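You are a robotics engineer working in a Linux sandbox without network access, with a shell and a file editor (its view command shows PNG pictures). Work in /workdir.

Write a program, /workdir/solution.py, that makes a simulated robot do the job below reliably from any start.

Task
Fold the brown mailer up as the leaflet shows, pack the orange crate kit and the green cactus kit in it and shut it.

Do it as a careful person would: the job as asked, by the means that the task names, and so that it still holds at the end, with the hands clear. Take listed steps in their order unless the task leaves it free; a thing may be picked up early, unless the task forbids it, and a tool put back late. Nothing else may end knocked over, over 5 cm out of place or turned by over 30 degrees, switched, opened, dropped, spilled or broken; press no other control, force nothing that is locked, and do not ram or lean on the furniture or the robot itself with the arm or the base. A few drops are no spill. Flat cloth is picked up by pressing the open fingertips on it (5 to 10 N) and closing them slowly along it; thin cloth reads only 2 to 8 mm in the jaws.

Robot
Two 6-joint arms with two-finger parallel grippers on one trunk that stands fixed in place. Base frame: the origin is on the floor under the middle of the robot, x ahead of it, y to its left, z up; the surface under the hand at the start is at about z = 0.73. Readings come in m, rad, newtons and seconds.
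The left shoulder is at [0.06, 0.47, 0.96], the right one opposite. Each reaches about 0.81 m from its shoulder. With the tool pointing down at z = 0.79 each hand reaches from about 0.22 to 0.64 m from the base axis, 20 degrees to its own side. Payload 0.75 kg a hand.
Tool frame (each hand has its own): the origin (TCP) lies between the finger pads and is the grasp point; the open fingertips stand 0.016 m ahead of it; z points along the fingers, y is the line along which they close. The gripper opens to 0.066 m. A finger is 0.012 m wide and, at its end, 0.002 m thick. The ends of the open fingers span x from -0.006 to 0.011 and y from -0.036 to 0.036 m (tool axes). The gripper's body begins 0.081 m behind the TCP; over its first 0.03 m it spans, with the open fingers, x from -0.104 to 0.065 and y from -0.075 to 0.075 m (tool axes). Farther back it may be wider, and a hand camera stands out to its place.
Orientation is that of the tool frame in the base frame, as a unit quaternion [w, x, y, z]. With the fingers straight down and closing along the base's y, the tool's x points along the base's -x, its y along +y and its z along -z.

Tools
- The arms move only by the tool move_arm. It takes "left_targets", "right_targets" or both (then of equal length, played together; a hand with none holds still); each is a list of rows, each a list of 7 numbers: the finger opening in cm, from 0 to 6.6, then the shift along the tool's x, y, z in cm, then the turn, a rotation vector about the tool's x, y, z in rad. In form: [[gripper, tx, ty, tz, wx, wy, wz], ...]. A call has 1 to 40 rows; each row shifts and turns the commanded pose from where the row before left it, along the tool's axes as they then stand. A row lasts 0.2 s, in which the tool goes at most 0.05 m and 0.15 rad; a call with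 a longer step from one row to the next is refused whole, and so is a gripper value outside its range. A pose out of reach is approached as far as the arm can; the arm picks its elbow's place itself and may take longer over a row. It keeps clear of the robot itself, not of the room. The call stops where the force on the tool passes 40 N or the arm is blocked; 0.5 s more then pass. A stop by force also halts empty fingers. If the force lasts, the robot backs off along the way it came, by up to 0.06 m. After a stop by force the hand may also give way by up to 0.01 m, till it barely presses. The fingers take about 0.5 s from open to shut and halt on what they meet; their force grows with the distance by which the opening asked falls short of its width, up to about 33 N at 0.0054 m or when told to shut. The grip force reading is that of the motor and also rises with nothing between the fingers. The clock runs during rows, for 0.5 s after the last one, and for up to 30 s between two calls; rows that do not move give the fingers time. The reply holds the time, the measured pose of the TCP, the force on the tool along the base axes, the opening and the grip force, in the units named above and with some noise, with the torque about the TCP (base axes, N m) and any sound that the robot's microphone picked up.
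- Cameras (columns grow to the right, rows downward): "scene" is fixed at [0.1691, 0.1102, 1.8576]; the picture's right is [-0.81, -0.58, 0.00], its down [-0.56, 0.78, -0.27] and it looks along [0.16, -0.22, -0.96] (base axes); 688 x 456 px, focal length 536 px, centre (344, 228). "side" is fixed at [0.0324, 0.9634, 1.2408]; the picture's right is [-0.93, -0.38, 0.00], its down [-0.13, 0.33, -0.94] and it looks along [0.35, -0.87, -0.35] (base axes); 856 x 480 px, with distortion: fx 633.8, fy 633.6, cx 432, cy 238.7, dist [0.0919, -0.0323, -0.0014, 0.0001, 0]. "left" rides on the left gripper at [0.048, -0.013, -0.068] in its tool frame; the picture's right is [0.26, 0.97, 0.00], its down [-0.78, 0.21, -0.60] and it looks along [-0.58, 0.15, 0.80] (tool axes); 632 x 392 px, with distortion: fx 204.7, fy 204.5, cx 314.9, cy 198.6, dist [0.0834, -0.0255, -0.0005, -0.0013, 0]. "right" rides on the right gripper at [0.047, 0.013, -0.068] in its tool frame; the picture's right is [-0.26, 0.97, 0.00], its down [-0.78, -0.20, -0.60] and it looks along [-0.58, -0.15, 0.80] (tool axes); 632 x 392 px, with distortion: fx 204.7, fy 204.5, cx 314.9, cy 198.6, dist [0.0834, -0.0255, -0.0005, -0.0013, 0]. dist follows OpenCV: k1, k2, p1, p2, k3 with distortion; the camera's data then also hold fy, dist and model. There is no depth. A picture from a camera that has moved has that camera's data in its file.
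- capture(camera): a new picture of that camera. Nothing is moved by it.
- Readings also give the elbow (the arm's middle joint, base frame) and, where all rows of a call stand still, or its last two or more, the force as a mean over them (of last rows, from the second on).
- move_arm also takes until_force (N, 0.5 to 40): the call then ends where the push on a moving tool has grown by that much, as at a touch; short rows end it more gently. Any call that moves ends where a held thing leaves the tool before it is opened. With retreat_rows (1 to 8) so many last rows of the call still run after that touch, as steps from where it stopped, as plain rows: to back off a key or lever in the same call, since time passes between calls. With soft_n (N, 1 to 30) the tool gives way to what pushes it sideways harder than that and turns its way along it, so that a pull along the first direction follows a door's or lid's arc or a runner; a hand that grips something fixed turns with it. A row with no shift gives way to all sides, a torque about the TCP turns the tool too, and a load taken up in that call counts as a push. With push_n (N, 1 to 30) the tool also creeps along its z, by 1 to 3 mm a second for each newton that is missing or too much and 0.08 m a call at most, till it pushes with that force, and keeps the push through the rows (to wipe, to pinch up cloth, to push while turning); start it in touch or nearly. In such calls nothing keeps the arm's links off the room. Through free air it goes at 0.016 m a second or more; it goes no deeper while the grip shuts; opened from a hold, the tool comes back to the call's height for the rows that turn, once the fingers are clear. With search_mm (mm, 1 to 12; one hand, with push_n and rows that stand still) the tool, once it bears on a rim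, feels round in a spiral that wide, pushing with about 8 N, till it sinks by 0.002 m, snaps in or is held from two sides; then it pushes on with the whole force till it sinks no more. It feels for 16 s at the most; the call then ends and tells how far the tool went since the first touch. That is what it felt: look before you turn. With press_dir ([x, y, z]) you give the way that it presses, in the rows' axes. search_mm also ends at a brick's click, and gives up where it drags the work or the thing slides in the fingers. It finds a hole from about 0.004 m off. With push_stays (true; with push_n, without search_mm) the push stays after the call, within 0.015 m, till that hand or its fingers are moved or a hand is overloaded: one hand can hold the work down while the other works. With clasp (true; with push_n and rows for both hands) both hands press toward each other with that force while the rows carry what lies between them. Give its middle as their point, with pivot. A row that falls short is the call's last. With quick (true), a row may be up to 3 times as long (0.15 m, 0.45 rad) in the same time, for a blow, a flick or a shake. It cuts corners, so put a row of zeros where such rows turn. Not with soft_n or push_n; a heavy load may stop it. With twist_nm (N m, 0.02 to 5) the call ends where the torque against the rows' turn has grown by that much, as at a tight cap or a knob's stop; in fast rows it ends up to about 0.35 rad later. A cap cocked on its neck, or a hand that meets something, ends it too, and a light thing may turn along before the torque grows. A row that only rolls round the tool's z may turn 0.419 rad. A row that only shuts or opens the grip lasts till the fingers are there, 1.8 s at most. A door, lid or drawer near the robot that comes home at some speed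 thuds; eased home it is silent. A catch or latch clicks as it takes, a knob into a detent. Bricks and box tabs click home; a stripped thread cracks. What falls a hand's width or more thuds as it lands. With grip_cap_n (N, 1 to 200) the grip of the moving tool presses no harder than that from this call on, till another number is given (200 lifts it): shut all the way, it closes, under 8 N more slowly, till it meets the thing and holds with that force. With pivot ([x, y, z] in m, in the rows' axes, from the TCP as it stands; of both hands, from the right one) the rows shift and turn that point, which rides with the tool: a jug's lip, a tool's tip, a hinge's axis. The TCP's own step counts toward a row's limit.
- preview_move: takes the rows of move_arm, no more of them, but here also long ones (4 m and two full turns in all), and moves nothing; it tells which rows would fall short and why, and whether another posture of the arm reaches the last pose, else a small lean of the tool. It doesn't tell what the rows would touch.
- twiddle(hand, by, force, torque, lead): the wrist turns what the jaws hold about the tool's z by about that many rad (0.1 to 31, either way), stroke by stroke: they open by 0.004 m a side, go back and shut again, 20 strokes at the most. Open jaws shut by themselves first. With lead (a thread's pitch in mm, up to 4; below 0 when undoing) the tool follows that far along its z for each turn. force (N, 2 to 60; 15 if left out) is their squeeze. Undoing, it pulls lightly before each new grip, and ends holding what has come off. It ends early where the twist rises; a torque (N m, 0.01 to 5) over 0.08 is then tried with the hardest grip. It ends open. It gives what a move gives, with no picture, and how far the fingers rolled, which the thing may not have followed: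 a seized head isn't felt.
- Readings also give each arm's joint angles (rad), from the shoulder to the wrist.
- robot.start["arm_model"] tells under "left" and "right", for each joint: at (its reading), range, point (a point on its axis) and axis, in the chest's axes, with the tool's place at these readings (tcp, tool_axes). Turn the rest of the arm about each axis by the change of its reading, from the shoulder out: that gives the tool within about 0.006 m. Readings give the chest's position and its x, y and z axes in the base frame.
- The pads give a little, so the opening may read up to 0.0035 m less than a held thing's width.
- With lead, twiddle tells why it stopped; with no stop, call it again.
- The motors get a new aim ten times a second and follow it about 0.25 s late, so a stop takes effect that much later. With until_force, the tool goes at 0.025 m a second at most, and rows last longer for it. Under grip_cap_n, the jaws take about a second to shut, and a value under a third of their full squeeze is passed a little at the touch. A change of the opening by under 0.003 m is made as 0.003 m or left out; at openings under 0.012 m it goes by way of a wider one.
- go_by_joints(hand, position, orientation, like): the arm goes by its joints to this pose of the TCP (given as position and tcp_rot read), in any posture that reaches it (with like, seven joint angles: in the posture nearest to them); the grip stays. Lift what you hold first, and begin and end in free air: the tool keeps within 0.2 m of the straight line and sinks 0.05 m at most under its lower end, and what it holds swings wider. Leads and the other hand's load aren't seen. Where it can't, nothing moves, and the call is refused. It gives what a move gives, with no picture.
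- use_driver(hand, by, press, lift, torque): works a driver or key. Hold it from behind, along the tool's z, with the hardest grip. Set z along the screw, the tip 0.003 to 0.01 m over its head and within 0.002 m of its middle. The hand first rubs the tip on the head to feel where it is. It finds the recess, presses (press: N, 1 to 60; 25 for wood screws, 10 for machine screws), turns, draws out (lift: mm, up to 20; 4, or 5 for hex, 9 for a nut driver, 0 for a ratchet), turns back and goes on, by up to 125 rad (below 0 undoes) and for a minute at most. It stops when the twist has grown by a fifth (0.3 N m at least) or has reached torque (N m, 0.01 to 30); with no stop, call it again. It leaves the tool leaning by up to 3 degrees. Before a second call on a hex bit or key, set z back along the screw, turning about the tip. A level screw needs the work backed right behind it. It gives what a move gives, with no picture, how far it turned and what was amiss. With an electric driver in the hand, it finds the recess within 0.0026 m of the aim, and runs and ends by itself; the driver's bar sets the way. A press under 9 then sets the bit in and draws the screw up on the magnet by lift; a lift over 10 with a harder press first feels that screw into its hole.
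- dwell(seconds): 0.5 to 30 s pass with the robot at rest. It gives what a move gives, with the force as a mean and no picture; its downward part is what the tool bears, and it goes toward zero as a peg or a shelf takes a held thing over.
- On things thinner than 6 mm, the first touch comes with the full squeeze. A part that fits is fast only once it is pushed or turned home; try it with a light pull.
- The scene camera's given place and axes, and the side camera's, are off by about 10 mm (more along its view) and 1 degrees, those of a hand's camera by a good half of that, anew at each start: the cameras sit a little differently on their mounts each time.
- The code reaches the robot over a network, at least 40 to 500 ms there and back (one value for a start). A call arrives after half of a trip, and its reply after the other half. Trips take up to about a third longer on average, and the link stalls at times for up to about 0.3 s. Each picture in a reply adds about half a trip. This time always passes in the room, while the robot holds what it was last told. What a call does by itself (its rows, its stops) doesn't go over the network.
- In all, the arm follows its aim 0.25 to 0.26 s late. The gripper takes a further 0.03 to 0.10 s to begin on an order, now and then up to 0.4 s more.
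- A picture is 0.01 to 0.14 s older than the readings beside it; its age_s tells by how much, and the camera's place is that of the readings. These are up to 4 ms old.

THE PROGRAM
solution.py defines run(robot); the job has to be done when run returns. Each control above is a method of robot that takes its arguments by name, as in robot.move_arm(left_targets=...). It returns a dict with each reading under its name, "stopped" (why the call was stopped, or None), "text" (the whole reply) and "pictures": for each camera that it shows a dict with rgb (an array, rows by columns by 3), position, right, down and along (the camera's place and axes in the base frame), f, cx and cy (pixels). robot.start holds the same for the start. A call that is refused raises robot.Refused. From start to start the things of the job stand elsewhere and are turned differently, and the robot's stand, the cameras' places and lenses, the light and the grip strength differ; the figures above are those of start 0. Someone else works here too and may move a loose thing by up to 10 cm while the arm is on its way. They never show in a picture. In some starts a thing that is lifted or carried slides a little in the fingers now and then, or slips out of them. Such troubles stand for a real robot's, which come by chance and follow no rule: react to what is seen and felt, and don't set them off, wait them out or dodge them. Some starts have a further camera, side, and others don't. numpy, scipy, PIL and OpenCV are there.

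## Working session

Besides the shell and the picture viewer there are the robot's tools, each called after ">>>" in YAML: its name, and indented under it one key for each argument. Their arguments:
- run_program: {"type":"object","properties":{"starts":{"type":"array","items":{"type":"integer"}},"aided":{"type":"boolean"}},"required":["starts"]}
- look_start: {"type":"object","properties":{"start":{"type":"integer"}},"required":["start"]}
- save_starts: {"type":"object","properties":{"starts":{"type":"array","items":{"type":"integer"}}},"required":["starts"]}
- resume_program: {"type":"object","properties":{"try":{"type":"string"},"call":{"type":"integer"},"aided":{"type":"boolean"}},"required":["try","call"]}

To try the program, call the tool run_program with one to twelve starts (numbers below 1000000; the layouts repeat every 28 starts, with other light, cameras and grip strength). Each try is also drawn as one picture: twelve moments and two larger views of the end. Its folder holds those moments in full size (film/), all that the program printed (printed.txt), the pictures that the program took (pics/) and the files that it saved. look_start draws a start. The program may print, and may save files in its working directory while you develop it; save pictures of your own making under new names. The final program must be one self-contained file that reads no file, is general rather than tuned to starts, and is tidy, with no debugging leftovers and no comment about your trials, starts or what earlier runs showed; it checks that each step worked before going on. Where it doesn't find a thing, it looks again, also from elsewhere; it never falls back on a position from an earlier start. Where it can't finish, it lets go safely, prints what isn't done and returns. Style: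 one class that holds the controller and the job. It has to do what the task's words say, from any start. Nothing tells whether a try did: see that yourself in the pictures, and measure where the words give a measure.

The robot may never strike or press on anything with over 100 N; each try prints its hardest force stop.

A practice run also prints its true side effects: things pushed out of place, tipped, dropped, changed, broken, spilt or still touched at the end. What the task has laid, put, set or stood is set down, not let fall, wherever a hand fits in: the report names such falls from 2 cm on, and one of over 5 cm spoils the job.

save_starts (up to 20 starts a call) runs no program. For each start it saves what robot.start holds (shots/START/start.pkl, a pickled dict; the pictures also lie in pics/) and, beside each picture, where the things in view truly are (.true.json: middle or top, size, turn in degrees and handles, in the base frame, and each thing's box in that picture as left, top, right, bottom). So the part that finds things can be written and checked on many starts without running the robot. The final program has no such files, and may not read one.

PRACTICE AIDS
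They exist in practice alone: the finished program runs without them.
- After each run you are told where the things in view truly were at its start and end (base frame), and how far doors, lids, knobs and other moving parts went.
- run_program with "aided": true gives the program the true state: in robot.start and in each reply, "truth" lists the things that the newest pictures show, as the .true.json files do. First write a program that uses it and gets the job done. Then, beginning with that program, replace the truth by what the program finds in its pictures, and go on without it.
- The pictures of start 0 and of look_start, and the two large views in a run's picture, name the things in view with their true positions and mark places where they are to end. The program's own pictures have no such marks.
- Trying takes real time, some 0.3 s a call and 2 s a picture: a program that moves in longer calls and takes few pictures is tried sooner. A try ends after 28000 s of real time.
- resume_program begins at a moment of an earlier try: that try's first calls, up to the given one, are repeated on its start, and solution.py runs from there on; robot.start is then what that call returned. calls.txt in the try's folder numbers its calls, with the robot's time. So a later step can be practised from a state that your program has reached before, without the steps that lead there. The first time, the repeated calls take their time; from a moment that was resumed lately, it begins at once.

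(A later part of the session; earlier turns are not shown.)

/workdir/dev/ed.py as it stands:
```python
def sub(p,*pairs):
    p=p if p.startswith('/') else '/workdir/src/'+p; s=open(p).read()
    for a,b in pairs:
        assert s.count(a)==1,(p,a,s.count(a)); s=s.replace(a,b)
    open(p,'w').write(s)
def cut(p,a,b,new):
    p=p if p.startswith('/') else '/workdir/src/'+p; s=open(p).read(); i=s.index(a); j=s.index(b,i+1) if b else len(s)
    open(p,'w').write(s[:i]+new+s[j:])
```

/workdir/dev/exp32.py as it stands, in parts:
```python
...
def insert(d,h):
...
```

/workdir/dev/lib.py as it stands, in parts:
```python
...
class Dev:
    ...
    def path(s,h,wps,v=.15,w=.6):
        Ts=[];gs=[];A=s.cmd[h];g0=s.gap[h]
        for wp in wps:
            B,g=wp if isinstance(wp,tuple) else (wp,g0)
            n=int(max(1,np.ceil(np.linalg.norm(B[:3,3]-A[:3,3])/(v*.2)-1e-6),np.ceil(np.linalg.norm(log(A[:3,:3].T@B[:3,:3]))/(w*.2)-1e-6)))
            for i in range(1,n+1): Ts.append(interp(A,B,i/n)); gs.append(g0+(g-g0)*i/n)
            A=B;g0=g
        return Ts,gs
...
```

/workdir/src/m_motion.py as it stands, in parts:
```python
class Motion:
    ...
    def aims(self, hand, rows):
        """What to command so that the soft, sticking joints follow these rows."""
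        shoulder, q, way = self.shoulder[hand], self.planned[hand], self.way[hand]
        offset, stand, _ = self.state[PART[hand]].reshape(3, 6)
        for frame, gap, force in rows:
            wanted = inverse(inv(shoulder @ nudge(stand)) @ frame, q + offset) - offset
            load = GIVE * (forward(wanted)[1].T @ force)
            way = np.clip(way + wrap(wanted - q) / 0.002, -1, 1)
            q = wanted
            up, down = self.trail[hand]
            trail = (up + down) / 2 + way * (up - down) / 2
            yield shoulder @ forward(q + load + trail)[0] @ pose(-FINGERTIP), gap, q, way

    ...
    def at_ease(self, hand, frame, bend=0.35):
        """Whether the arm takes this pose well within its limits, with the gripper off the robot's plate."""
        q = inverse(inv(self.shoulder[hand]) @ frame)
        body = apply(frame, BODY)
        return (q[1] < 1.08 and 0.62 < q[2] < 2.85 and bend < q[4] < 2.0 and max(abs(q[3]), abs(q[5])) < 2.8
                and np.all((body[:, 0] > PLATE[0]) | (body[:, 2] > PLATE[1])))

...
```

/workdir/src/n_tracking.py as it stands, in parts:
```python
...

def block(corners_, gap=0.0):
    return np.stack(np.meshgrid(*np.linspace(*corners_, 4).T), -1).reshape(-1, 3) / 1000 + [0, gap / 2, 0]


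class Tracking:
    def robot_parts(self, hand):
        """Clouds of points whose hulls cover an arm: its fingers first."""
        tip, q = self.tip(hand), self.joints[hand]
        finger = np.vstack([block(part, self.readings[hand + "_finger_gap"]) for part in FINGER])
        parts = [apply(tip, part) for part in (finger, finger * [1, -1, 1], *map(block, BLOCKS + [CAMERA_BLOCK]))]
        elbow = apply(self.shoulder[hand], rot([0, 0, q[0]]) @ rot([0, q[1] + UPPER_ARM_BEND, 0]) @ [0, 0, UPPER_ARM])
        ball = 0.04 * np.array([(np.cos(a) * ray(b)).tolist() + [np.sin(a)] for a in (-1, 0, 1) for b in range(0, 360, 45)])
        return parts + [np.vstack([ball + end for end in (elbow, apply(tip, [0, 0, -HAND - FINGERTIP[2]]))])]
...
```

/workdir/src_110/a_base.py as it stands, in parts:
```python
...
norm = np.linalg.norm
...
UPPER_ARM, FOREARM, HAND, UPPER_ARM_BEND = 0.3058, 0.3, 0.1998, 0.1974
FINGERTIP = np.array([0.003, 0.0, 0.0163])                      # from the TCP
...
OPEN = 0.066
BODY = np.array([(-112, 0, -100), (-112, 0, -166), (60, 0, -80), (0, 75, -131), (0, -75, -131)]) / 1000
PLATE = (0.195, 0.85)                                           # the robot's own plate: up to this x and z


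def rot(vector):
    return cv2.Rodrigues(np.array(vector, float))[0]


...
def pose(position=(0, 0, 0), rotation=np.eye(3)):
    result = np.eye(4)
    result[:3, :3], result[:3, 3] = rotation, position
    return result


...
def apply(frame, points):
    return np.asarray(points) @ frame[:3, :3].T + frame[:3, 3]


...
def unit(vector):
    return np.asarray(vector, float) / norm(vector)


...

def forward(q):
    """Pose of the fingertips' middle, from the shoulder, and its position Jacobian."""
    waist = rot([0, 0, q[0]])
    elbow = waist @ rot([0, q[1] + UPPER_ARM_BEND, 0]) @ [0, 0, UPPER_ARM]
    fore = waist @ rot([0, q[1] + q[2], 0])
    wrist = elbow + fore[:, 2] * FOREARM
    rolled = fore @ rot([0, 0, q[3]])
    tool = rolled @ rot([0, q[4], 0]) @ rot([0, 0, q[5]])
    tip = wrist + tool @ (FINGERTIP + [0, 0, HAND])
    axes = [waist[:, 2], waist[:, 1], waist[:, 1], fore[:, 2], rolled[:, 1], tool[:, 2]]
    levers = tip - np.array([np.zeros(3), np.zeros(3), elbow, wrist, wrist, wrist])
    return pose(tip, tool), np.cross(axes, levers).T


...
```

```bash
cd /workdir && for s in 175 180; do W=200 dev/LG 111 $s 'lfe|lbe|L|rw' | sed -n '/== 11/,$p' | grep -vE "rocked|opened|^   hoped|TEXT|cut short" | sed -E 's/ look[0-9]+ [a-z_>]+:[0-9]+ / lk /' | cut -c1-135 | head -30; done
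```

```text
== 11 fold the right side wall (call 312, 546s, real cpu 85s)
317 lk q0.29  | 406,-50,-100 F=78 B=56 rfe=84 rbe=83
325 lk q0.29 B~55 | 396,-34,-100 F=78 B=57 rfe=84 rbe=83
330 lk q0.28  | 395,-34,-99 F=78 B=57 rfe=84 rbe=83
332   squeezed le3,-3,2 g25.8 re2,2,1 g66.1 | 392,-37,-100 F=78 B=57 rfe=84 rbe=83
341 lk q0.32  | 392,-31,-98 F=78 B=58 ro=34 ri=20 rfe=84 rbe=83
344   twist le-1,-5,2 g25.8 re-0,2,0 g2.3 | 392,-31,-98 F=78 B=58 ro=5 rt=86 ri=8 rfe=84 rbe=83
351 lk q0.28  | 396,-29,-99 tilt1 F=78 ro=32 rt=47 ri=7 rfe=84 rbe=83
358   front le-0,1,-1 g37.6 re-1,4,3 g2.3 | 396,-30,-99 F=89 B=58 ro=36 rt=43 ri=6 rfe=84 rbe=83
362 lk q0.28  | 396,-30,-99 B=58 ro=36 rt=43 ri=6 rfe=84 rbe=83
364   mishap: a pose is out of reach le0,0,0 g55.9 re-1,5,4 g2.3 | 396,-29,-99 B=58 ro=36 rt=43 ri=6 rfe=84 rbe=83
374 look46  q0.34 F~90 B~56 | 398,-27,-100 ro=27 rt=43 ri=15 rfe=84 rbe=83
379 lk q0.31  | 398,-27,-100 F=88 B=58 ro=27 rt=43 ri=15 rfe=84 rbe=83
385   twist le-1,-1,2 g25.8 re1,1,-1 g2.3 | 398,-28,-100 F=82 B=58 ro=3 rt=93 ri=3 rfe=84 rbe=83
392 lk q0.25  | 403,-23,-100 tilt1 B=59 ro=31 rt=49 ri=5 rfe=84 rbe=83
395   back le-6,-2,1 g1.9 re-3,3,3 g2.3 | 403,-19,-100 tilt2 B=82 ro=27 rt=51 ri=5 rfe=84 rbe=82
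401 lk q0.28 rt~24 ri~39 | 406,-18,-98 F=81 B=82 ro=25 rt=48 ri=11
403   closed le-8,-2,0 g1.9 re-2,-0,-0 g56.6 | 406,-18,-98 B=82 ro=67 rt=67 ri=21 rfe=84 rbe=85
404   up le-8,-3,0 g1.9 re-0,2,-1 g57.0 | 404,-17,-98 F=81 B=82 ro=91 rt=58 ri=20 rfe=92 rbe=92
405   in le-8,-3,0 g1.9 re-0,-0,-2 g39.1 [o90.0 t70.2 tab 49.4,10.9] | 404,-17,-98 F=81 B=82 ro=90 rt=70 ri=80 rfe=92 rbe=90
406   in le-9,-3,0 g1.9 re-0,-1,-4 g14.8 [o89.7 t68.4 tab 76.4,2.8] | 404,-16,-98 F=81 B=82 ro=90 rt=68 ri=107 rfe=90 rbe=90
409   clamped le-7,-4,0 g1.9 re0,-0,-1 g8.7 [o89.9 t69.3 tab 81.5,2.5] | 403,-18,-98 F=82 B=82 ro=90 rt=69 ri=111 rfe=90 rbe=90
416   clamped le-8,-5,0 g1.9 re0,0,-0 g8.7 [o89.9 t68.9 tab 81.5,2.5] | 403,-19,-97 F=82 B=82 ro=90 rt=69 ri=111 rfe=90 rbe=90
423   clamped le-8,-5,0 g1.9 re0,0,-0 g8.7 [o89.9 t69.4 tab 81.6,2.5] | 404,-19,-97 F=82 B=82 ro=90 rt=69 ri=111 rfe=90 rbe=90
430   clamped le-8,-5,-0 g1.9 re-0,0,-0 g8.7 [o89.9 t69.5 tab 81.6,2.5] | 404,-19,-97 F=82 B=82 ro=90 rt=70 ri=111 rfe=90 rbe=90
439   tamp 4 le-8,-6,-0 g1.9 re-3,1,3 g0.0 | 405,-20,-96 B=82 ro=54 rt=50 ri=67 rfe=91 rbe=90
440   tamp 8 le-8,-6,-0 g1.9 re-1,1,3 g0.0 | 405,-20,-96 B=83 ro=53 rt=50 ri=67 rfe=89 rbe=88
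441   tamp 14 le-8,-6,-0 g1.9 re-1,1,3 g0.0 | 405,-20,-96 B=83 ro=53 rt=48 ri=69 rfe=88 rbe=87
442   tamp 20 le-8,-6,-1 g1.9 re-1,1,2 g0.0 | 405,-20,-96 B=83 ro=52 rt=48 ri=70 rfe=88 rbe=87
447 lk q0.18 B~80 ro~89 rt~81 ri~98 | 405,-20,-96 B=83 ro=51 rt=48 ri=66 rfe=84 rbe=83
== 11 fold the right side wall (call 313, 611s, real cpu 85s)
318 lk q0.29 B~56 | 398,-40,-101 F=79 B=59 rfe=83 rbe=85
324 lk q0.29 B~56 | 395,-26,-101 F=79 B=60 rfe=83 rbe=85
329 lk q0.26 B~56 | 395,-26,-101 F=79 B=60 rfe=83 rbe=85
331   squeezed le-1,0,1 g26.0 re-1,-0,0 g66.0 | 395,-25,-101 F=79 B=60 rfe=83 rbe=85
340 lk q0.31 B~57 | 397,-22,-100 F=79 B=60 ro=34 rt=5 ri=18 rfe=84 rbe=85
343   twist le-5,1,1 g26.0 re2,0,-2 g2.4 | 397,-21,-100 F=79 B=60 ro=3 rt=84 ri=13 rfe=84 rbe=85
350 lk q0.25 rt~57 | 401,-20,-100 tilt1 F=79 ro=30 rt=50 ri=7 rfe=84 rbe=85
357   front le1,2,-2 g38.0 re3,5,1 g2.3 | 402,-20,-100 tilt1 F=89 B=60 ro=31 rt=48 ri=7 rfe=84 rbe=85
359   mishap: a pose is out of reach le0,0,0 g55.9 re3,5,1 g2.3 | 402,-20,-100 tilt1 B=60 ro=31 rt=48 ri=7 rfe=84 rbe=85
369 look48  q0.31 F~88 rt~51 | 404,-21,-102 ro=24 rt=43 ri=14 rfe=84 rbe=85
374 lk q0.33 B~57 rt~50 | 404,-21,-102 F=89 B=60 ro=24 rt=43 ri=14 rfe=84 rbe=85
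382 lk q0.31 B~57 rt~51 | 389,-25,-102 F=79 B=60 ro=21 rt=42 ri=14 rfe=83 rbe=85
387   twist le-2,-6,1 g26.0 re1,0,-2 g2.2 | 388,-24,-102 F=79 B=60 rt=88 ri=8 rfe=83 rbe=85
394 lk q0.26  | 393,-20,-102 tilt1 F=79 ro=28 rt=52 ri=7 rfe=83 rbe=85
401   front le-0,0,0 g38.0 re1,6,-1 g2.3 | 395,-20,-102 tilt1 F=87 B=60 ro=28 rt=51 ri=7 rfe=84 rbe=85
405 lk q0.19  | 395,-20,-102 tilt1 B=60 ro=28 rt=51 ri=7 rfe=84 rbe=85
408   back le-1,-4,-1 g2.0 re-1,5,0 g2.3 | 394,-18,-102 tilt1 F=87 B=92 ro=29 rt=50 ri=7 rfe=84 rbe=88
414 lk q0.22  | 394,-17,-101 F=87 B=92 ro=23 rt=47 ri=13
416   closed le-5,-3,-1 g1.9 re-0,-2,-3 g57.3 | 396,-14,-101 B=92 ro=74 rt=74 ri=20 rfe=87 rbe=89
417   up le-5,-3,-1 g1.9 re3,-1,-5 g57.6 | 393,-10,-104 B=92 ro=77 rt=69 ri=27 rfe=88 rbe=89
   STOPPED roll_over:1764 stopped in row 12 (right hand): the held thing left the tool; the commanded pose is now th
419   in le-5,-3,-0 g1.9 re5,-0,-7 g38.4 [o88.9 t58.0 tab 62.9,7.1] | 393,-10,-103 F=86 B=91 ro=89 rt=58 ri=105 rfe=89 rbe=90
420   in le-1,-5,0 g1.9 re3,-4,-5 g15.1 [o90.3 t62.6 tab 81.4,3.2] | 391,-15,-103 tilt1 F=86 B=91 ro=90 rt=63 ri=117 rfe=90 rbe=90
423   clamped le4,-7,-0 g1.9 re1,-1,-2 g8.8 [o90.3 t63.0 tab 81.4,3.1] | 389,-21,-102 tilt1 F=86 B=91 ro=90 rt=63 ri=117 rfe=90 rbe=90
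430   clamped le6,-8,0 g1.9 re0,-0,-0 g8.8 [o90.1 t66.5 tab 81.5,2.8] | 388,-23,-101 F=86 B=91 ro=90 rt=66 ri=113 rfe=90 rbe=90
437   clamped le6,-8,0 g1.9 re0,0,-0 g8.8 [o90.0 t68.3 tab 81.5,2.6] | 388,-23,-102 F=86 B=91 ro=90 rt=68 ri=112 rfe=90 rbe=90
444   clamped le5,-7,0 g1.9 re0,0,0 g8.8 [o90.0 t68.7 tab 81.6,2.5] | 389,-23,-102 F=86 B=91 ro=90 rt=69 ri=111 rfe=90 rbe=90
453   tamp 4 le5,-7,-0 g1.9 re2,-1,1 g0.0 | 392,-26,-99 B=92 ro=54 rt=45 ri=74 rfe=88 rbe=88
454   tamp 8 le6,-7,-0 g1.9 re2,-1,1 g0.0 | 392,-26,-99 B=92 ro=54 rt=44 ri=75 rfe=88 rbe=88
```

```bash
cd /workdir && for r in 111:189 111:180 110:161 109:*; do echo "# $r"; cat runs/${r%:*}_start${r#*:}/log.txt | grep -E "clamped|rocked|opened|tamp|click" | sed -E 's/^[0-9]+ [0-9]+s +//; s/\|.* (F=[0-9]+ B=[0-9]+).*/\1/; s/\|.*//; s/[lr]e[-0-9,]+ //g; s/TEXT.*heard//; s/tab //; s/(clam|rock|open)p?ed/\1/' | head -24 | paste - - - | cut -c1-190; done
```

```text
# 111:189
clam g2.2 g9.0 [o90.0 t68.0 81.5,2.6] F=88 B=91	rock g2.0 g9.8 [o90.4 t69.4 81.4,2.4] F=88 B=91	open g2.0 g22.1 [o90.1 t69.0 73.7,3.0] F=88 B=91
clam g2.0 g9.0 [o90.0 t69.7 81.4,2.4] F=88 B=91	rock g2.0 g9.8 [o90.4 t75.3 81.5,1.7] F=88 B=91	open g2.0 g21.8 [o90.2 t74.9 80.3,1.8] F=88 B=91
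clam g2.0 g9.0 [o89.8 t75.1 81.6,1.8] F=88 B=91	rock g2.0 g10.1 [o90.4 t78.1 81.5,1.4] F=88 B=91	open g2.0 g21.8 [o90.2 t77.4 80.3,1.5] F=88 B=91
clam g2.0 g9.0 [o89.8 t77.5 81.5,1.5] F=88 B=91	   : click, click	rock g2.0 g10.1 [o90.4 t79.5 81.5,1.2] CLICK F=88 B=91
open g2.0 g22.1 [o90.3 t79.4 80.2,1.3] CLICK F=88 B=91	clam g40.9 g8.4 CLICK F=88 B=91	clam g9.0 g25.5 [o89.9 t70.8 81.5,2.3] F=88 B=89
   : click, click	rock g9.8 g25.5 [o90.4 t79.9 81.4,1.2] CLICK F=88 B=89	open g22.1 g25.5 [o89.6 t79.9 80.3,1.3] CLICK F=89 B=89
clam g8.4 g40.3 CLICK F=89 B=89		
# 111:180
clam g1.9 g8.8 [o90.3 t63.0 81.4,3.1] F=86 B=91	rock g1.9 g9.6 [o90.4 t64.9 81.4,2.9] F=86 B=91	open g1.9 g22.0 [o89.8 t65.3 76.0,3.2] F=86 B=91
clam g1.9 g8.8 [o90.1 t66.5 81.5,2.8] F=86 B=91	rock g1.9 g9.8 [o90.4 t68.1 81.4,2.6] F=86 B=91	open g1.9 g21.9 [o90.2 t67.9 80.3,2.6] F=86 B=91
clam g1.9 g8.8 [o90.0 t68.3 81.5,2.6] F=86 B=91	rock g1.9 g9.7 [o90.4 t69.4 81.6,2.4] F=86 B=91	open g1.9 g21.9 [o90.2 t68.6 78.7,2.6] F=86 B=91
clam g1.9 g8.8 [o90.0 t68.7 81.6,2.5] F=86 B=91	rock g1.9 g9.8 [o90.4 t69.7 81.5,2.4] F=86 B=91	open g1.9 g22.0 [o90.2 t68.6 80.2,2.5] F=86 B=91
tamp 4 g1.9 g0.0 	tamp 8 g1.9 g0.0 	tamp 14 g1.9 g0.0 
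tamp 20 g1.9 g0.0 		
# 110:161
clam g1.7 g8.7 [o90.0 t69.7 81.5,2.4] F=87 B=91	rock g1.7 g9.3 [o90.4 t70.7 81.5,2.3] F=87 B=91	open g1.7 g21.7 [o90.2 t70.1 80.3,2.4] F=87 B=91
clam g1.7 g8.7 [o90.0 t70.0 81.4,2.4] F=87 B=91	rock g1.7 g9.6 [o90.4 t72.0 81.5,2.1] F=87 B=91	open g1.7 g21.7 [o90.3 t71.6 80.3,2.2] F=87 B=91
clam g1.7 g8.7 [o89.9 t71.5 81.5,2.2] F=87 B=91	rock g1.7 g9.6 [o90.4 t73.1 81.5,2.0] F=87 B=91	open g1.7 g21.7 [o90.3 t72.7 80.3,2.0] F=87 B=91
clam g1.7 g8.7 [o89.9 t72.7 81.4,2.1] F=87 B=91	rock g1.7 g9.6 [o90.4 t74.2 81.5,1.9] F=87 B=91	open g1.7 g21.7 [o90.3 t73.6 80.3,1.9] F=87 B=91
clam g1.7 g9.0 [o89.8 t73.9 81.5,2.0] F=87 B=91	rock g1.7 g9.6 [o90.4 t75.4 81.4,1.7] F=87 B=91	open g1.7 g21.7 [o90.3 t74.9 80.3,1.8] F=87 B=91
clam g1.7 g9.0 [o89.8 t75.0 81.5,1.8] F=87 B=91	rock g1.7 g9.6 [o90.4 t76.6 81.5,1.6] F=87 B=91	open g1.7 g21.7 [o90.3 t75.9 80.3,1.7] F=87 B=91
tamp 4 g1.7 g0.0 [o90.1 t79.7 80.3,1.2] 	   : click, click	tamp 8 g1.7 g0.0 [o90.1 t79.8 80.3,1.2] CLICK 
clam g40.9 g8.4 CLICK F=88 B=91		
# 109:*
clam g8.7 g26.2 [o89.9 t72.3 81.4,2.1] F=88 B=90	   : click, click	rock g9.5 g26.2 [o90.4 t81.4 81.5,1.0] CLICK F=88 B=90
open g21.7 g26.2 [o89.6 t80.7 80.3,1.2] CLICK F=88 B=90	clam g8.4 g39.5 CLICK F=89 B=90	
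```

```bash
cd /workdir && python3 - <<'E'
import sys; sys.path.insert(0,'dev')
from ed import *
sub('a_base.py',('''BODY = np.array([(-112, 0, -100), (-112, 0, -166), (60, 0, -80), (0, 75, -131), (0, -75, -131)]) / 1000
PLATE = (0.195, 0.85)                                           # the robot's own plate: up to this x and z
''','''LOWEST_ELBOW = 1.2 + UPPER_ARM_BEND                             # from upright, near the end of joint 2
PLATE = np.array([0.18, np.inf, 0.835])                         # the robot's own plate: up to this x and z
# The gripper's rail and the cameras on it, as blocks in the fingertips' frame (mm): two corners of each.
BODY = [((-23, -75, -131), (17, 75, -97)), ((-110, -22, -166), (-62, 22, -100)), ((34, -25, -104), (60, 25, -80))]
'''),('''def forward(q):''','''def block(corners, gap=0.0, count=4):
    """A grid of points that fills a block of the gripper."""
    return np.stack(np.meshgrid(*np.linspace(*corners, count).T), -1).reshape(-1, 3) / 1000 + [0, gap / 2, 0]


def plate_room(frame):
    """How far the gripper stays from the robot's plate, its nearest point, and the way out from there."""
    points = apply(frame, np.vstack([block(part, count=6) for part in BODY]))
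    nearest = points[(points - PLATE).max(1).argmin()]
    return (nearest - PLATE).max(), nearest, np.eye(3)[(nearest - PLATE).argmax()]


def arm_room(frame, shoulder):
    """How much farther out the wrist could go, where it is, and the way back in."""
    wrist = apply(frame, -FINGERTIP - [0, 0, HAND])
    out = (wrist - shoulder) * [1, 1, 0]
    elbow = shoulder + UPPER_ARM * (np.sin(LOWEST_ELBOW) * unit(out) + [0, 0, np.cos(LOWEST_ELBOW)])
    return FOREARM - norm(elbow - wrist) if norm(out) > 0.45 else FOREARM, wrist, unit(elbow - wrist)


def leaned(frame, shoulder):
    """A pose, leaned about the fingertips as little as will keep the wrist in reach and the gripper off the plate."""
    for _ in range(6):
        room, point, way = min(plate_room(frame), arm_room(frame, shoulder), key=lambda limit: limit[0])
        if room > 0.003:
            break
        axis = np.cross(point - frame[:3, 3], way)
        frame = pose(frame[:3, 3], rot(unit(axis) * min((0.0035 - room) / norm(axis), 0.05)) @ frame[:3, :3])
    return frame


def forward(q):'''))
cut('n_tracking.py','def block(corners_','class Tracking','')
sub('m_motion.py',('''            yield shoulder @ forward(q + load + trail)[0] @ pose(-FINGERTIP), gap, q, way''',
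'''            aim = leaned(shoulder @ forward(q + load + trail)[0], shoulder[:3, 3])
            yield aim @ pose(-FINGERTIP), gap, q, way'''),
('''        body = apply(frame, BODY)
        return (q[1] < 1.08 and 0.62 < q[2] < 2.85 and bend < q[4] < 2.0 and max(abs(q[3]), abs(q[5])) < 2.8
                and np.all((body[:, 0] > PLATE[0]) | (body[:, 2] > PLATE[1])))''',
'''        return (q[1] < 1.11 and 0.58 < q[2] < 2.85 and bend < q[4] < 2.0 and max(abs(q[3]), abs(q[5])) < 2.8
                and plate_room(frame)[0] > 0.01)'''))
E
cat dev/ed.py; grep -n "corners" src/b_mailer.py | head -3; sed -n 1,12p src/n_tracking.py; cat src/v_lid.py
```

```text
def sub(p,*pairs):
    p=p if p.startswith('/') else '/workdir/src/'+p; s=open(p).read()
    for a,b in pairs:
        assert s.count(a)==1,(p,a,s.count(a)); s=s.replace(a,b)
    open(p,'w').write(s)
def cut(p,a,b,new):
    p=p if p.startswith('/') else '/workdir/src/'+p; s=open(p).read(); i=s.index(a); j=s.index(b,i+1) if b else len(s)
    open(p,'w').write(s[:i]+new+s[j:])
60:def corners(name, height=CARD):
# The gripper as blocks in the fingertips' frame (mm): two corners of each. A finger's y counts from its pad.
FINGER = [((-6, -1, 1), (6, 3, 0)), ((-29, -1, -72), (29, 32, -100))]
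BLOCKS = [((-26, -77, -95), (24, 77, -135)), ((-116, -24, -98), (-20, 24, -168)), ((-50, -45, -130), (45, 45, -245))]
CAMERA_BLOCK = ((25, -30, -66), (66, 30, -104))


class Tracking:
    def robot_parts(self, hand):
        """Clouds of points whose hulls cover an arm: its fingers first."""
        tip, q = self.tip(hand), self.joints[hand]
        finger = np.vstack([block(part, self.readings[hand + "_finger_gap"]) for part in FINGER])
        parts = [apply(tip, part) for part in (finger, finger * [1, -1, 1], *map(block, BLOCKS + [CAMERA_BLOCK]))]
class Lid:
    def hold_rim(self, hand):
        """Stands two fingertips on a finished side wall, in place of the other hand's."""
        if OTHER[hand] in self.on_rim:
            self.leave_rim(OTHER[hand])
            self.fly(**{OTHER[hand]: self.spot(OTHER[hand], (170, -40, 140), 180, 55, 120)})
        if hand in self.on_rim:
            return
        self.fly(gap=0.045, **{hand: [self.spot(hand, (170, -40, 140), 180, 55, 120),
                                      self.spot(hand, (111, -16, 102), 176, 50, 180)]})
        self.look()
        rim = self.spot(hand, (86, -16, 67), 176, 50, 180)
        self.move(speed=0.06, **{hand: [self.beside(hand, rim, 2, 0, 8), rim, (rim, None, [0, 0, -17])]})
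        self.on_rim.add(hand)

    def leave_rim(self, hand):
        rim = self.goal[hand][0]
        self.on_rim.discard(hand)
        self.move(speed=0.1, **{hand: [rim, self.beside(hand, rim, 45, -5, 40)]})

    def fold_wing(self, hand):
        """Folds a wing so far against the lid that it comes back square."""
        wing = own(hand, "wing")

        def at(x, ahead, gap):
            return self.nip(hand, "lid", (x, 186), 208, lift=ahead - gap / 2), gap / 1000

        self.hold_rim(OTHER[hand])
        if self.fold[wing] < 25:
            self.fly(gap=0.04, **{hand: self.spot(hand, (190, 20, 190), 180, 60, 20)})
            self.crease(hand, "wing", (113, 186), 245, 1, 85, 44)
        self.fly(gap=0.056, **{hand: at(150, 25, 56)[0]})
        self.look("lid", wing)
        expect(self.fold[wing] > 20, "the wing did not stay bent")
        ahead = 42 * np.sin(rad(min(self.fold[wing], 75))) - 6
        keys = [(100, max(ahead, 29), 56), (78, 40, 56), (58, 38, 56), (54, 36, 40), (44, 29, 32), (42, 18, 21)]
        self.move(speed=0.12, **{hand: [at(145, ahead, 56), at(125, ahead, 56)]})
        self.move(speed=0.06, rest=2, **{hand: [at(*key) for key in keys + [(42, 6, 8)]]})
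        self.move(speed=0.05, **{hand: [at(*key) for key in keys[:0:-1] + [(100, 42, 56), (140, 42, 56)]]})
        self.fold[wing] = 89
        self.stand_by(hand)
        self.look("lid", wing)
        return self.fold[wing] > 84

    def bend_tuck(self, hand):
        self.hold_rim(OTHER[hand])
        self.fly(gap=0.04, **{hand: self.spot(hand, (190, 20, 210), 180, 45, 90)})
        self.crease(hand, "tuck", (55, 258), 190, -1, 108, 58)
        self.stand_by(hand)
        self.look("lid", "tuck")
        return self.fold["tuck"] > 42

    def astride(self, hand, middle, lean, gap, force=(0, 0)):
        """A key frame with the jaws across the lid's hinge line; their middle and the force are given as (y, z)."""
        frame = self.spot(hand, (22, *middle), 90, 90 - lean, -90) @ pose(rotation=turn(1, -25))
        return frame, gap / 1000, self.toward(hand, [0, *force])

    def tuck_in(self, hand):
        """Cages the lid's front corner between the fingertips and swings it down until the tuck is behind the wall."""
        start = 180 - self.fold["back"] - self.fold["lid"]

        def lean(slope):
            return np.interp(slope, [16, 35, 50, 80, 98], [18, 24, 20, 5, -4])

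        def key(slope, along, ahead, gap, inward=0.0, forward=0.0):
            front = along * ray(180 - slope) + ahead * ray(270 - slope)
            force = forward * ray(270 - slope) - inward * unit(front)
            return self.astride(hand, HINGE + front + gap / 2 * ray(lean(slope)), lean(slope), gap, force)

        def caged(slope):
            ahead = 40 * np.cos(rad(90 - slope - lean(slope))) - 1.5
            radius = np.interp(slope, [14, 35], [103, 101])
            return key(slope, np.sqrt(radius ** 2 - ahead ** 2), ahead, 40, 2.5, np.interp(slope, [60, 80], [2.3, 1.3]))

        self.fly(gap=0.062, **{hand: [self.spot(hand, (160, 30, 240), 180, 50, 0), key(start, 162, 38, 62)[0]]})
        self.move(speed=0.06, **{hand: [key(start, 132, 41, 62), key(start, 112, 45, 62, 1.5),
                                        key(start, 94, 41, 62, 2.5), caged(start)]})
        self.fold["tuck"] = 118
        for slopes in np.array_split(np.linspace(start, 14, 10)[1:], 3):
            self.move(speed=0.06, **{hand: [caged(slope) for slope in slopes]})
            self.fold["lid"] = 90 - slopes[-1]
            expect(self.lag(hand) < 0.02, "the lid does not swing down")
        self.move(speed=0.05, **{hand: [self.on_lid(hand, 14, 10, 52, 2), self.on_lid(hand, 12, 6, 66, 2)]})

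    def on_lid(self, hand, slope, lean, gap, force):
        """A key frame with the rear fingertip on the lid."""
        rear = HINGE + 69 * ray(180 - slope) + 1.5 * ray(90 - slope)
        return self.astride(hand, rear - gap / 2 * ray(lean), lean, gap, (0, -force))

    def shut_lid(self, hand):
        holder = OTHER[hand]
        self.hold_rim(holder)
        self.tuck_in(hand)
        self.leave_rim(holder)
        self.move(speed=0.05, rest=2, **{hand: [self.on_lid(hand, 0, 3, 66, 4), self.on_lid(hand, 0, 3, 66, 10)]})
        self.lift(hand, by=80)
        self.stand_by(hand, holder)
        self.fold.update(lid=90, tuck=90)
        self.look("lid", "tuck")
        return self.fold["lid"] > 85
```

```bash
cd /workdir && wc -l src/*.py && cat src/a_base.py src/b_mailer.py
```

```text
   158 src/a_base.py
   102 src/b_mailer.py
   129 src/c_vision.py
   212 src/d_edges.py
    62 src/e_labels.py
    17 src/l_init.py
   147 src/m_motion.py
    93 src/n_seeing.py
    71 src/n_tracking.py
   187 src/o_hands.py
   119 src/p_blank.py
   178 src/q_kits.py
   187 src/r_walls.py
   226 src/s_sides.py
   100 src/v_lid.py
    65 src/x_job.py
  2053 total
import re

import cv2
import numpy as np
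from scipy.spatial.transform import Rotation

inv = np.linalg.inv
norm = np.linalg.norm
rad = np.radians

HANDS = ("left", "right")
SIDE = {"left": -1, "right": 1}      # which end of the mailer a hand works at
OTHER = {"left": "right", "right": "left"}
TABLE = 0.73

# The arm: link lengths, and how its soft joints give and stick.
UPPER_ARM, FOREARM, HAND, UPPER_ARM_BEND = 0.3058, 0.3, 0.1998, 0.1974
FINGERTIP = np.array([0.003, 0.0, 0.0163])                      # from the TCP
GIVE = 1 / np.array([43.0, 265.0, 227.0, 78.0, 37.0, 10.4])     # rad per N m
STICK = np.array([5.5, 11.0, 9.0, 0.0, 4.0, 0.0]) / 1000        # rad
OPEN = 0.066
LOWEST_ELBOW = 1.2 + UPPER_ARM_BEND                             # from upright, near the end of joint 2
PLATE = np.array([0.18, np.inf, 0.835])                         # the robot's own plate: up to this x and z
# The gripper's rail and the cameras on it, as blocks in the fingertips' frame (mm): two corners of each.
BODY = [((-23, -75, -131), (17, 75, -97)), ((-110, -22, -166), (-62, 22, -100)), ((34, -25, -104), (60, 25, -80))]


def rot(vector):
    return cv2.Rodrigues(np.array(vector, float))[0]


def rotvec(matrix):
    return Rotation.from_matrix(matrix).as_rotvec()


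def turn(axis, degrees):
    """Rotation about x, y or z (axis 0, 1 or 2)."""
    return rot(np.eye(3)[axis] * rad(degrees))


def facing(azimuth, slope, roll):
    """A tool that points toward an azimuth and down by a slope. At roll 0 its camera is underneath."""
    return turn(2, azimuth) @ turn(1, 90 + slope) @ turn(2, roll)


def pose(position=(0, 0, 0), rotation=np.eye(3)):
    result = np.eye(4)
    result[:3, :3], result[:3, 3] = rotation, position
    return result


def nudge(six):
    return pose(six[:3], rot(six[3:]))


def apply(frame, points):
    return np.asarray(points) @ frame[:3, :3].T + frame[:3, 3]


def shifted(frame, by):
    return pose(frame[:3, 3] + by, frame[:3, :3])


def between(a, b, share):
    swing = rotvec(a[:3, :3].T @ b[:3, :3])
    return pose(a[:3, 3] + share * (b - a)[:3, 3], a[:3, :3] @ rot(share * swing))


def apart(a, b):
    """Distance and angle between two poses."""
    return norm((b - a)[:3, 3]), norm(rotvec(a[:3, :3].T @ b[:3, :3]))


def unit(vector):
    return np.asarray(vector, float) / norm(vector)


def mm(*values):
    return np.array(values, float) / 1000


def ray(degrees):
    return np.array([np.cos(rad(degrees)), np.sin(rad(degrees))])


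def raised(frame, height):
    return shifted(frame, mm(0, 0, height))


def expect(condition, trouble):
    if not condition:
        raise RuntimeError(trouble)


def wrap(angle):
    return (angle + np.pi) % (2 * np.pi) - np.pi


def block(corners, gap=0.0, count=4):
    """A grid of points that fills a block of the gripper."""
    return np.stack(np.meshgrid(*np.linspace(*corners, count).T), -1).reshape(-1, 3) / 1000 + [0, gap / 2, 0]


def plate_room(frame):
    """How far the gripper stays from the robot's plate, its nearest point, and the way out from there."""
    points = apply(frame, np.vstack([block(part, count=6) for part in BODY]))
    nearest = points[(points - PLATE).max(1).argmin()]
    return (nearest - PLATE).max(), nearest, np.eye(3)[(nearest - PLATE).argmax()]


def arm_room(frame, shoulder):
    """How much farther out the wrist could go, where it is, and the way back in."""
    wrist = apply(frame, -FINGERTIP - [0, 0, HAND])
    out = (wrist - shoulder) * [1, 1, 0]
    elbow = shoulder + UPPER_ARM * (np.sin(LOWEST_ELBOW) * unit(out) + [0, 0, np.cos(LOWEST_ELBOW)])
    return FOREARM - norm(elbow - wrist) if norm(out) > 0.45 else FOREARM, wrist, unit(elbow - wrist)


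def leaned(frame, shoulder):
    """A pose, leaned about the fingertips as little as will keep the wrist in reach and the gripper off the plate."""
    for _ in range(6):
        room, point, way = min(plate_room(frame), arm_room(frame, shoulder), key=lambda limit: limit[0])
        if room > 0.003:
            break
        axis = np.cross(point - frame[:3, 3], way)
        frame = pose(frame[:3, 3], rot(unit(axis) * min((0.0035 - room) / norm(axis), 0.05)) @ frame[:3, :3])
    return frame


def forward(q):
    """Pose of the fingertips' middle, from the shoulder, and its position Jacobian."""
    waist = rot([0, 0, q[0]])
    elbow = waist @ rot([0, q[1] + UPPER_ARM_BEND, 0]) @ [0, 0, UPPER_ARM]
    fore = waist @ rot([0, q[1] + q[2], 0])
    wrist = elbow + fore[:, 2] * FOREARM
    rolled = fore @ rot([0, 0, q[3]])
    tool = rolled @ rot([0, q[4], 0]) @ rot([0, 0, q[5]])
    tip = wrist + tool @ (FINGERTIP + [0, 0, HAND])
    axes = [waist[:, 2], waist[:, 1], waist[:, 1], fore[:, 2], rolled[:, 1], tool[:, 2]]
    levers = tip - np.array([np.zeros(3), np.zeros(3), elbow, wrist, wrist, wrist])
    return pose(tip, tool), np.cross(axes, levers).T


def inverse(tip, near=None):
    """Joint angles that give this fingertip pose: the wrist bent forward, or as near to `near` as can be."""
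    tool = tip[:3, :3]
    wrist = tip[:3, 3] - tool @ (FINGERTIP + [0, 0, HAND])
    cosine = (wrist @ wrist - UPPER_ARM ** 2 - FOREARM ** 2) / (2 * UPPER_ARM * FOREARM)
    bend = np.arccos(np.clip(cosine, -1, 1))
    lean = np.arctan2(norm(wrist[:2]), wrist[2]) - np.arctan2(
        FOREARM * np.sin(bend), UPPER_ARM + FOREARM * np.cos(bend))
    waist = np.arctan2(wrist[1], wrist[0])
    m = (rot([0, 0, waist]) @ rot([0, lean + bend, 0])).T @ tool
    angles = np.array([np.arctan2(m[1, 2], m[0, 2]), np.arccos(np.clip(m[2, 2], -1, 1)),
                       np.arctan2(m[2, 1], -m[2, 0])])
    flipped = wrap(angles * [1, -1, 1] + [np.pi, 0, np.pi])
    best = angles if near is None else min(angles, flipped, key=lambda a: np.abs(a - near[3:]).sum())
    return np.r_[waist, lean - UPPER_ARM_BEND, bend + UPPER_ARM_BEND, best]
# The mailer's own frame lies under the middle of its floor: x to the right, y to the lid.
# A panel: the panel it hangs on, a point and the axis of its crease, its outline in the flat blank (mm).
def mirrored(half):
    return half + [(-x, y) for x, y in half[::-1]]


def make_panels():
    panels = {
        "floor": (None, (0, 0), (0, 0), mirrored([(88, -56.5), (88, 56.5)])),
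        "front": ("floor", (0, -56.5), (-1, 0),
                  mirrored([(3, -109.5), (8, -112), (11, -120), (85, -120), (85, -56.5)])),
        "back": ("floor", (0, 56.5), (1, 0), mirrored([(85, 56.5), (85, 119.5)])),
        "lid": ("back", (0, 119.5), (1, 0), mirrored([(76.5, 119.5), (76.5, 229.5)])),
        "tuck": ("lid", (0, 229.5), (1, 0),
                 mirrored([(73, 229.5), (73, 264), (71, 274), (66, 280), (60, 284), (51, 286)])),
    }
    ear = [(85, 59.5), (134, 59.5), (138, 64), (138, 101), (113, 115), (85, 117)]
    wing = [(76.5, 122), (90, 124), (100, 130), (112, 142), (122, 154), (132, 169), (132, 203), (76.5, 222)]
    for hand, side in SIDE.items():
        for name, parent, outline in (
                ("outer", "floor", [(88, -57), (151, -57), (151, 57), (88, 57)]),
                ("top", hand + " outer", [(151, -53.5), (158, -53.5), (158, 53.5), (151, 53.5)]),
                ("inner", hand + " top", [(158, -53.5), (220, -50.5), (220, 50.5), (158, 53.5)]),
                ("front ear", "front", [(x, -y) for x, y in ear]),
                ("back ear", "back", ear),
                ("wing", "lid", wing)):
            panels[f"{hand} {name}"] = (parent, (side * outline[0][0], 0), (0, -side),
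                                        [(side * x, y) for x, y in outline])
    return panels


PANELS = make_panels()
CARD = 0.003
LATCHED = {"outer": 90, "top": 80, "inner": 99, "front ear": 89.5, "back ear": 89.5}     # a finished side
SIDE_FLAP = ("outer", "top", "inner")
UNSURE = (0.004, rad(2.5))           # how far the mailer may have crept between two looks
HINGE = np.array([56.5, 64.5])       # y and z of the lid's hinge in the finished box


def own(hand, name):
    """A panel's full name: of a pair, the one on this hand's side."""
    return name if name in PANELS else f"{hand} {name}"


def panel_frames(fold):
    """For each panel, the map from the flat blank to where the crease angles (degrees) put it."""
    frames = {}
    for name, (parent, point, axis, _) in PANELS.items():
        crease = mm(*point, 1.5)
        swing = pose(crease, rot(np.r_[axis, 0] * rad(fold.get(name, 0)))) @ pose(-crease)
        frames[name] = frames[parent] @ swing if parent else np.eye(4)
    return frames


def folded(name, point, fold):
    """Where a point of a panel (mm, in the flat blank) goes with these crease angles."""
    return apply(panel_frames(fold)[name], np.divide(point, 1000)) * 1000


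def corners(name, height=CARD):
    outline = np.array(PANELS[name][3]) / 1000
    return np.c_[outline, np.full(len(outline), height)]


# The flat blank as it looks from above, on a grid.
CELL = 0.0015
GRID = np.dstack(np.meshgrid(np.arange(-170, 171) * CELL, np.arange(-100, 214) * CELL, CARD))


def painted(outlines):
    """Share of each grid cell that these outlines (mm) cover."""
    fine = 4
    image = np.zeros((GRID.shape[0] * fine, GRID.shape[1] * fine), np.uint8)
    for outline in outlines:
        cells = (np.array(outline) / 1000 - GRID[0, 0, :2]) / CELL
        cv2.fillPoly(image, [np.round((cells * fine + (fine - 1) / 2) * 16).astype(np.int32)], 255, shift=4)
    return cv2.resize(image, GRID.shape[1::-1], interpolation=cv2.INTER_AREA).astype(np.float32) / 255


def blur(image, sigma):
    return cv2.GaussianBlur(image, (0, 0), sigma)


def make_template():
    """Pinkness and brightness of the blank: card is pinker than wood, creases and slots are dark."""
    def bar(x0, x1, y0, y1):
        return [(x0, y0), (x1, y0), (x1, y1), (x0, y1)]

    creases = [bar(-half, half, y - 2, y + 2) for half, y in ((88, -56.5), (88, 56.5), (77, 119.5), (73, 229.5))]
    slots, slits = [], []
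    for s in (-1, 1):
        creases += [bar(s * x - 2, s * x + 2, y0, y1) for x, y0, y1 in (
            (88, -57, 57), (151, -55, 55), (158, -54, 54), (85, 59, 118), (85, -118, -59), (76.5, 122, 222))]
        for t in (-1, 1):
            slots.append(bar(s * 78.7, s * 83.3, t * 18, t * 42))
            slits.append(bar(s * 86, s * 135, t * 57.3, t * 59.2))
    card = painted([panel[3] for panel in PANELS.values()] + slits)
    crease = blur(painted(creases), 1)
    return card + 0.5 * crease, -0.12 * crease - 0.5 * painted(slots + slits)


TEMPLATE = make_template()
```

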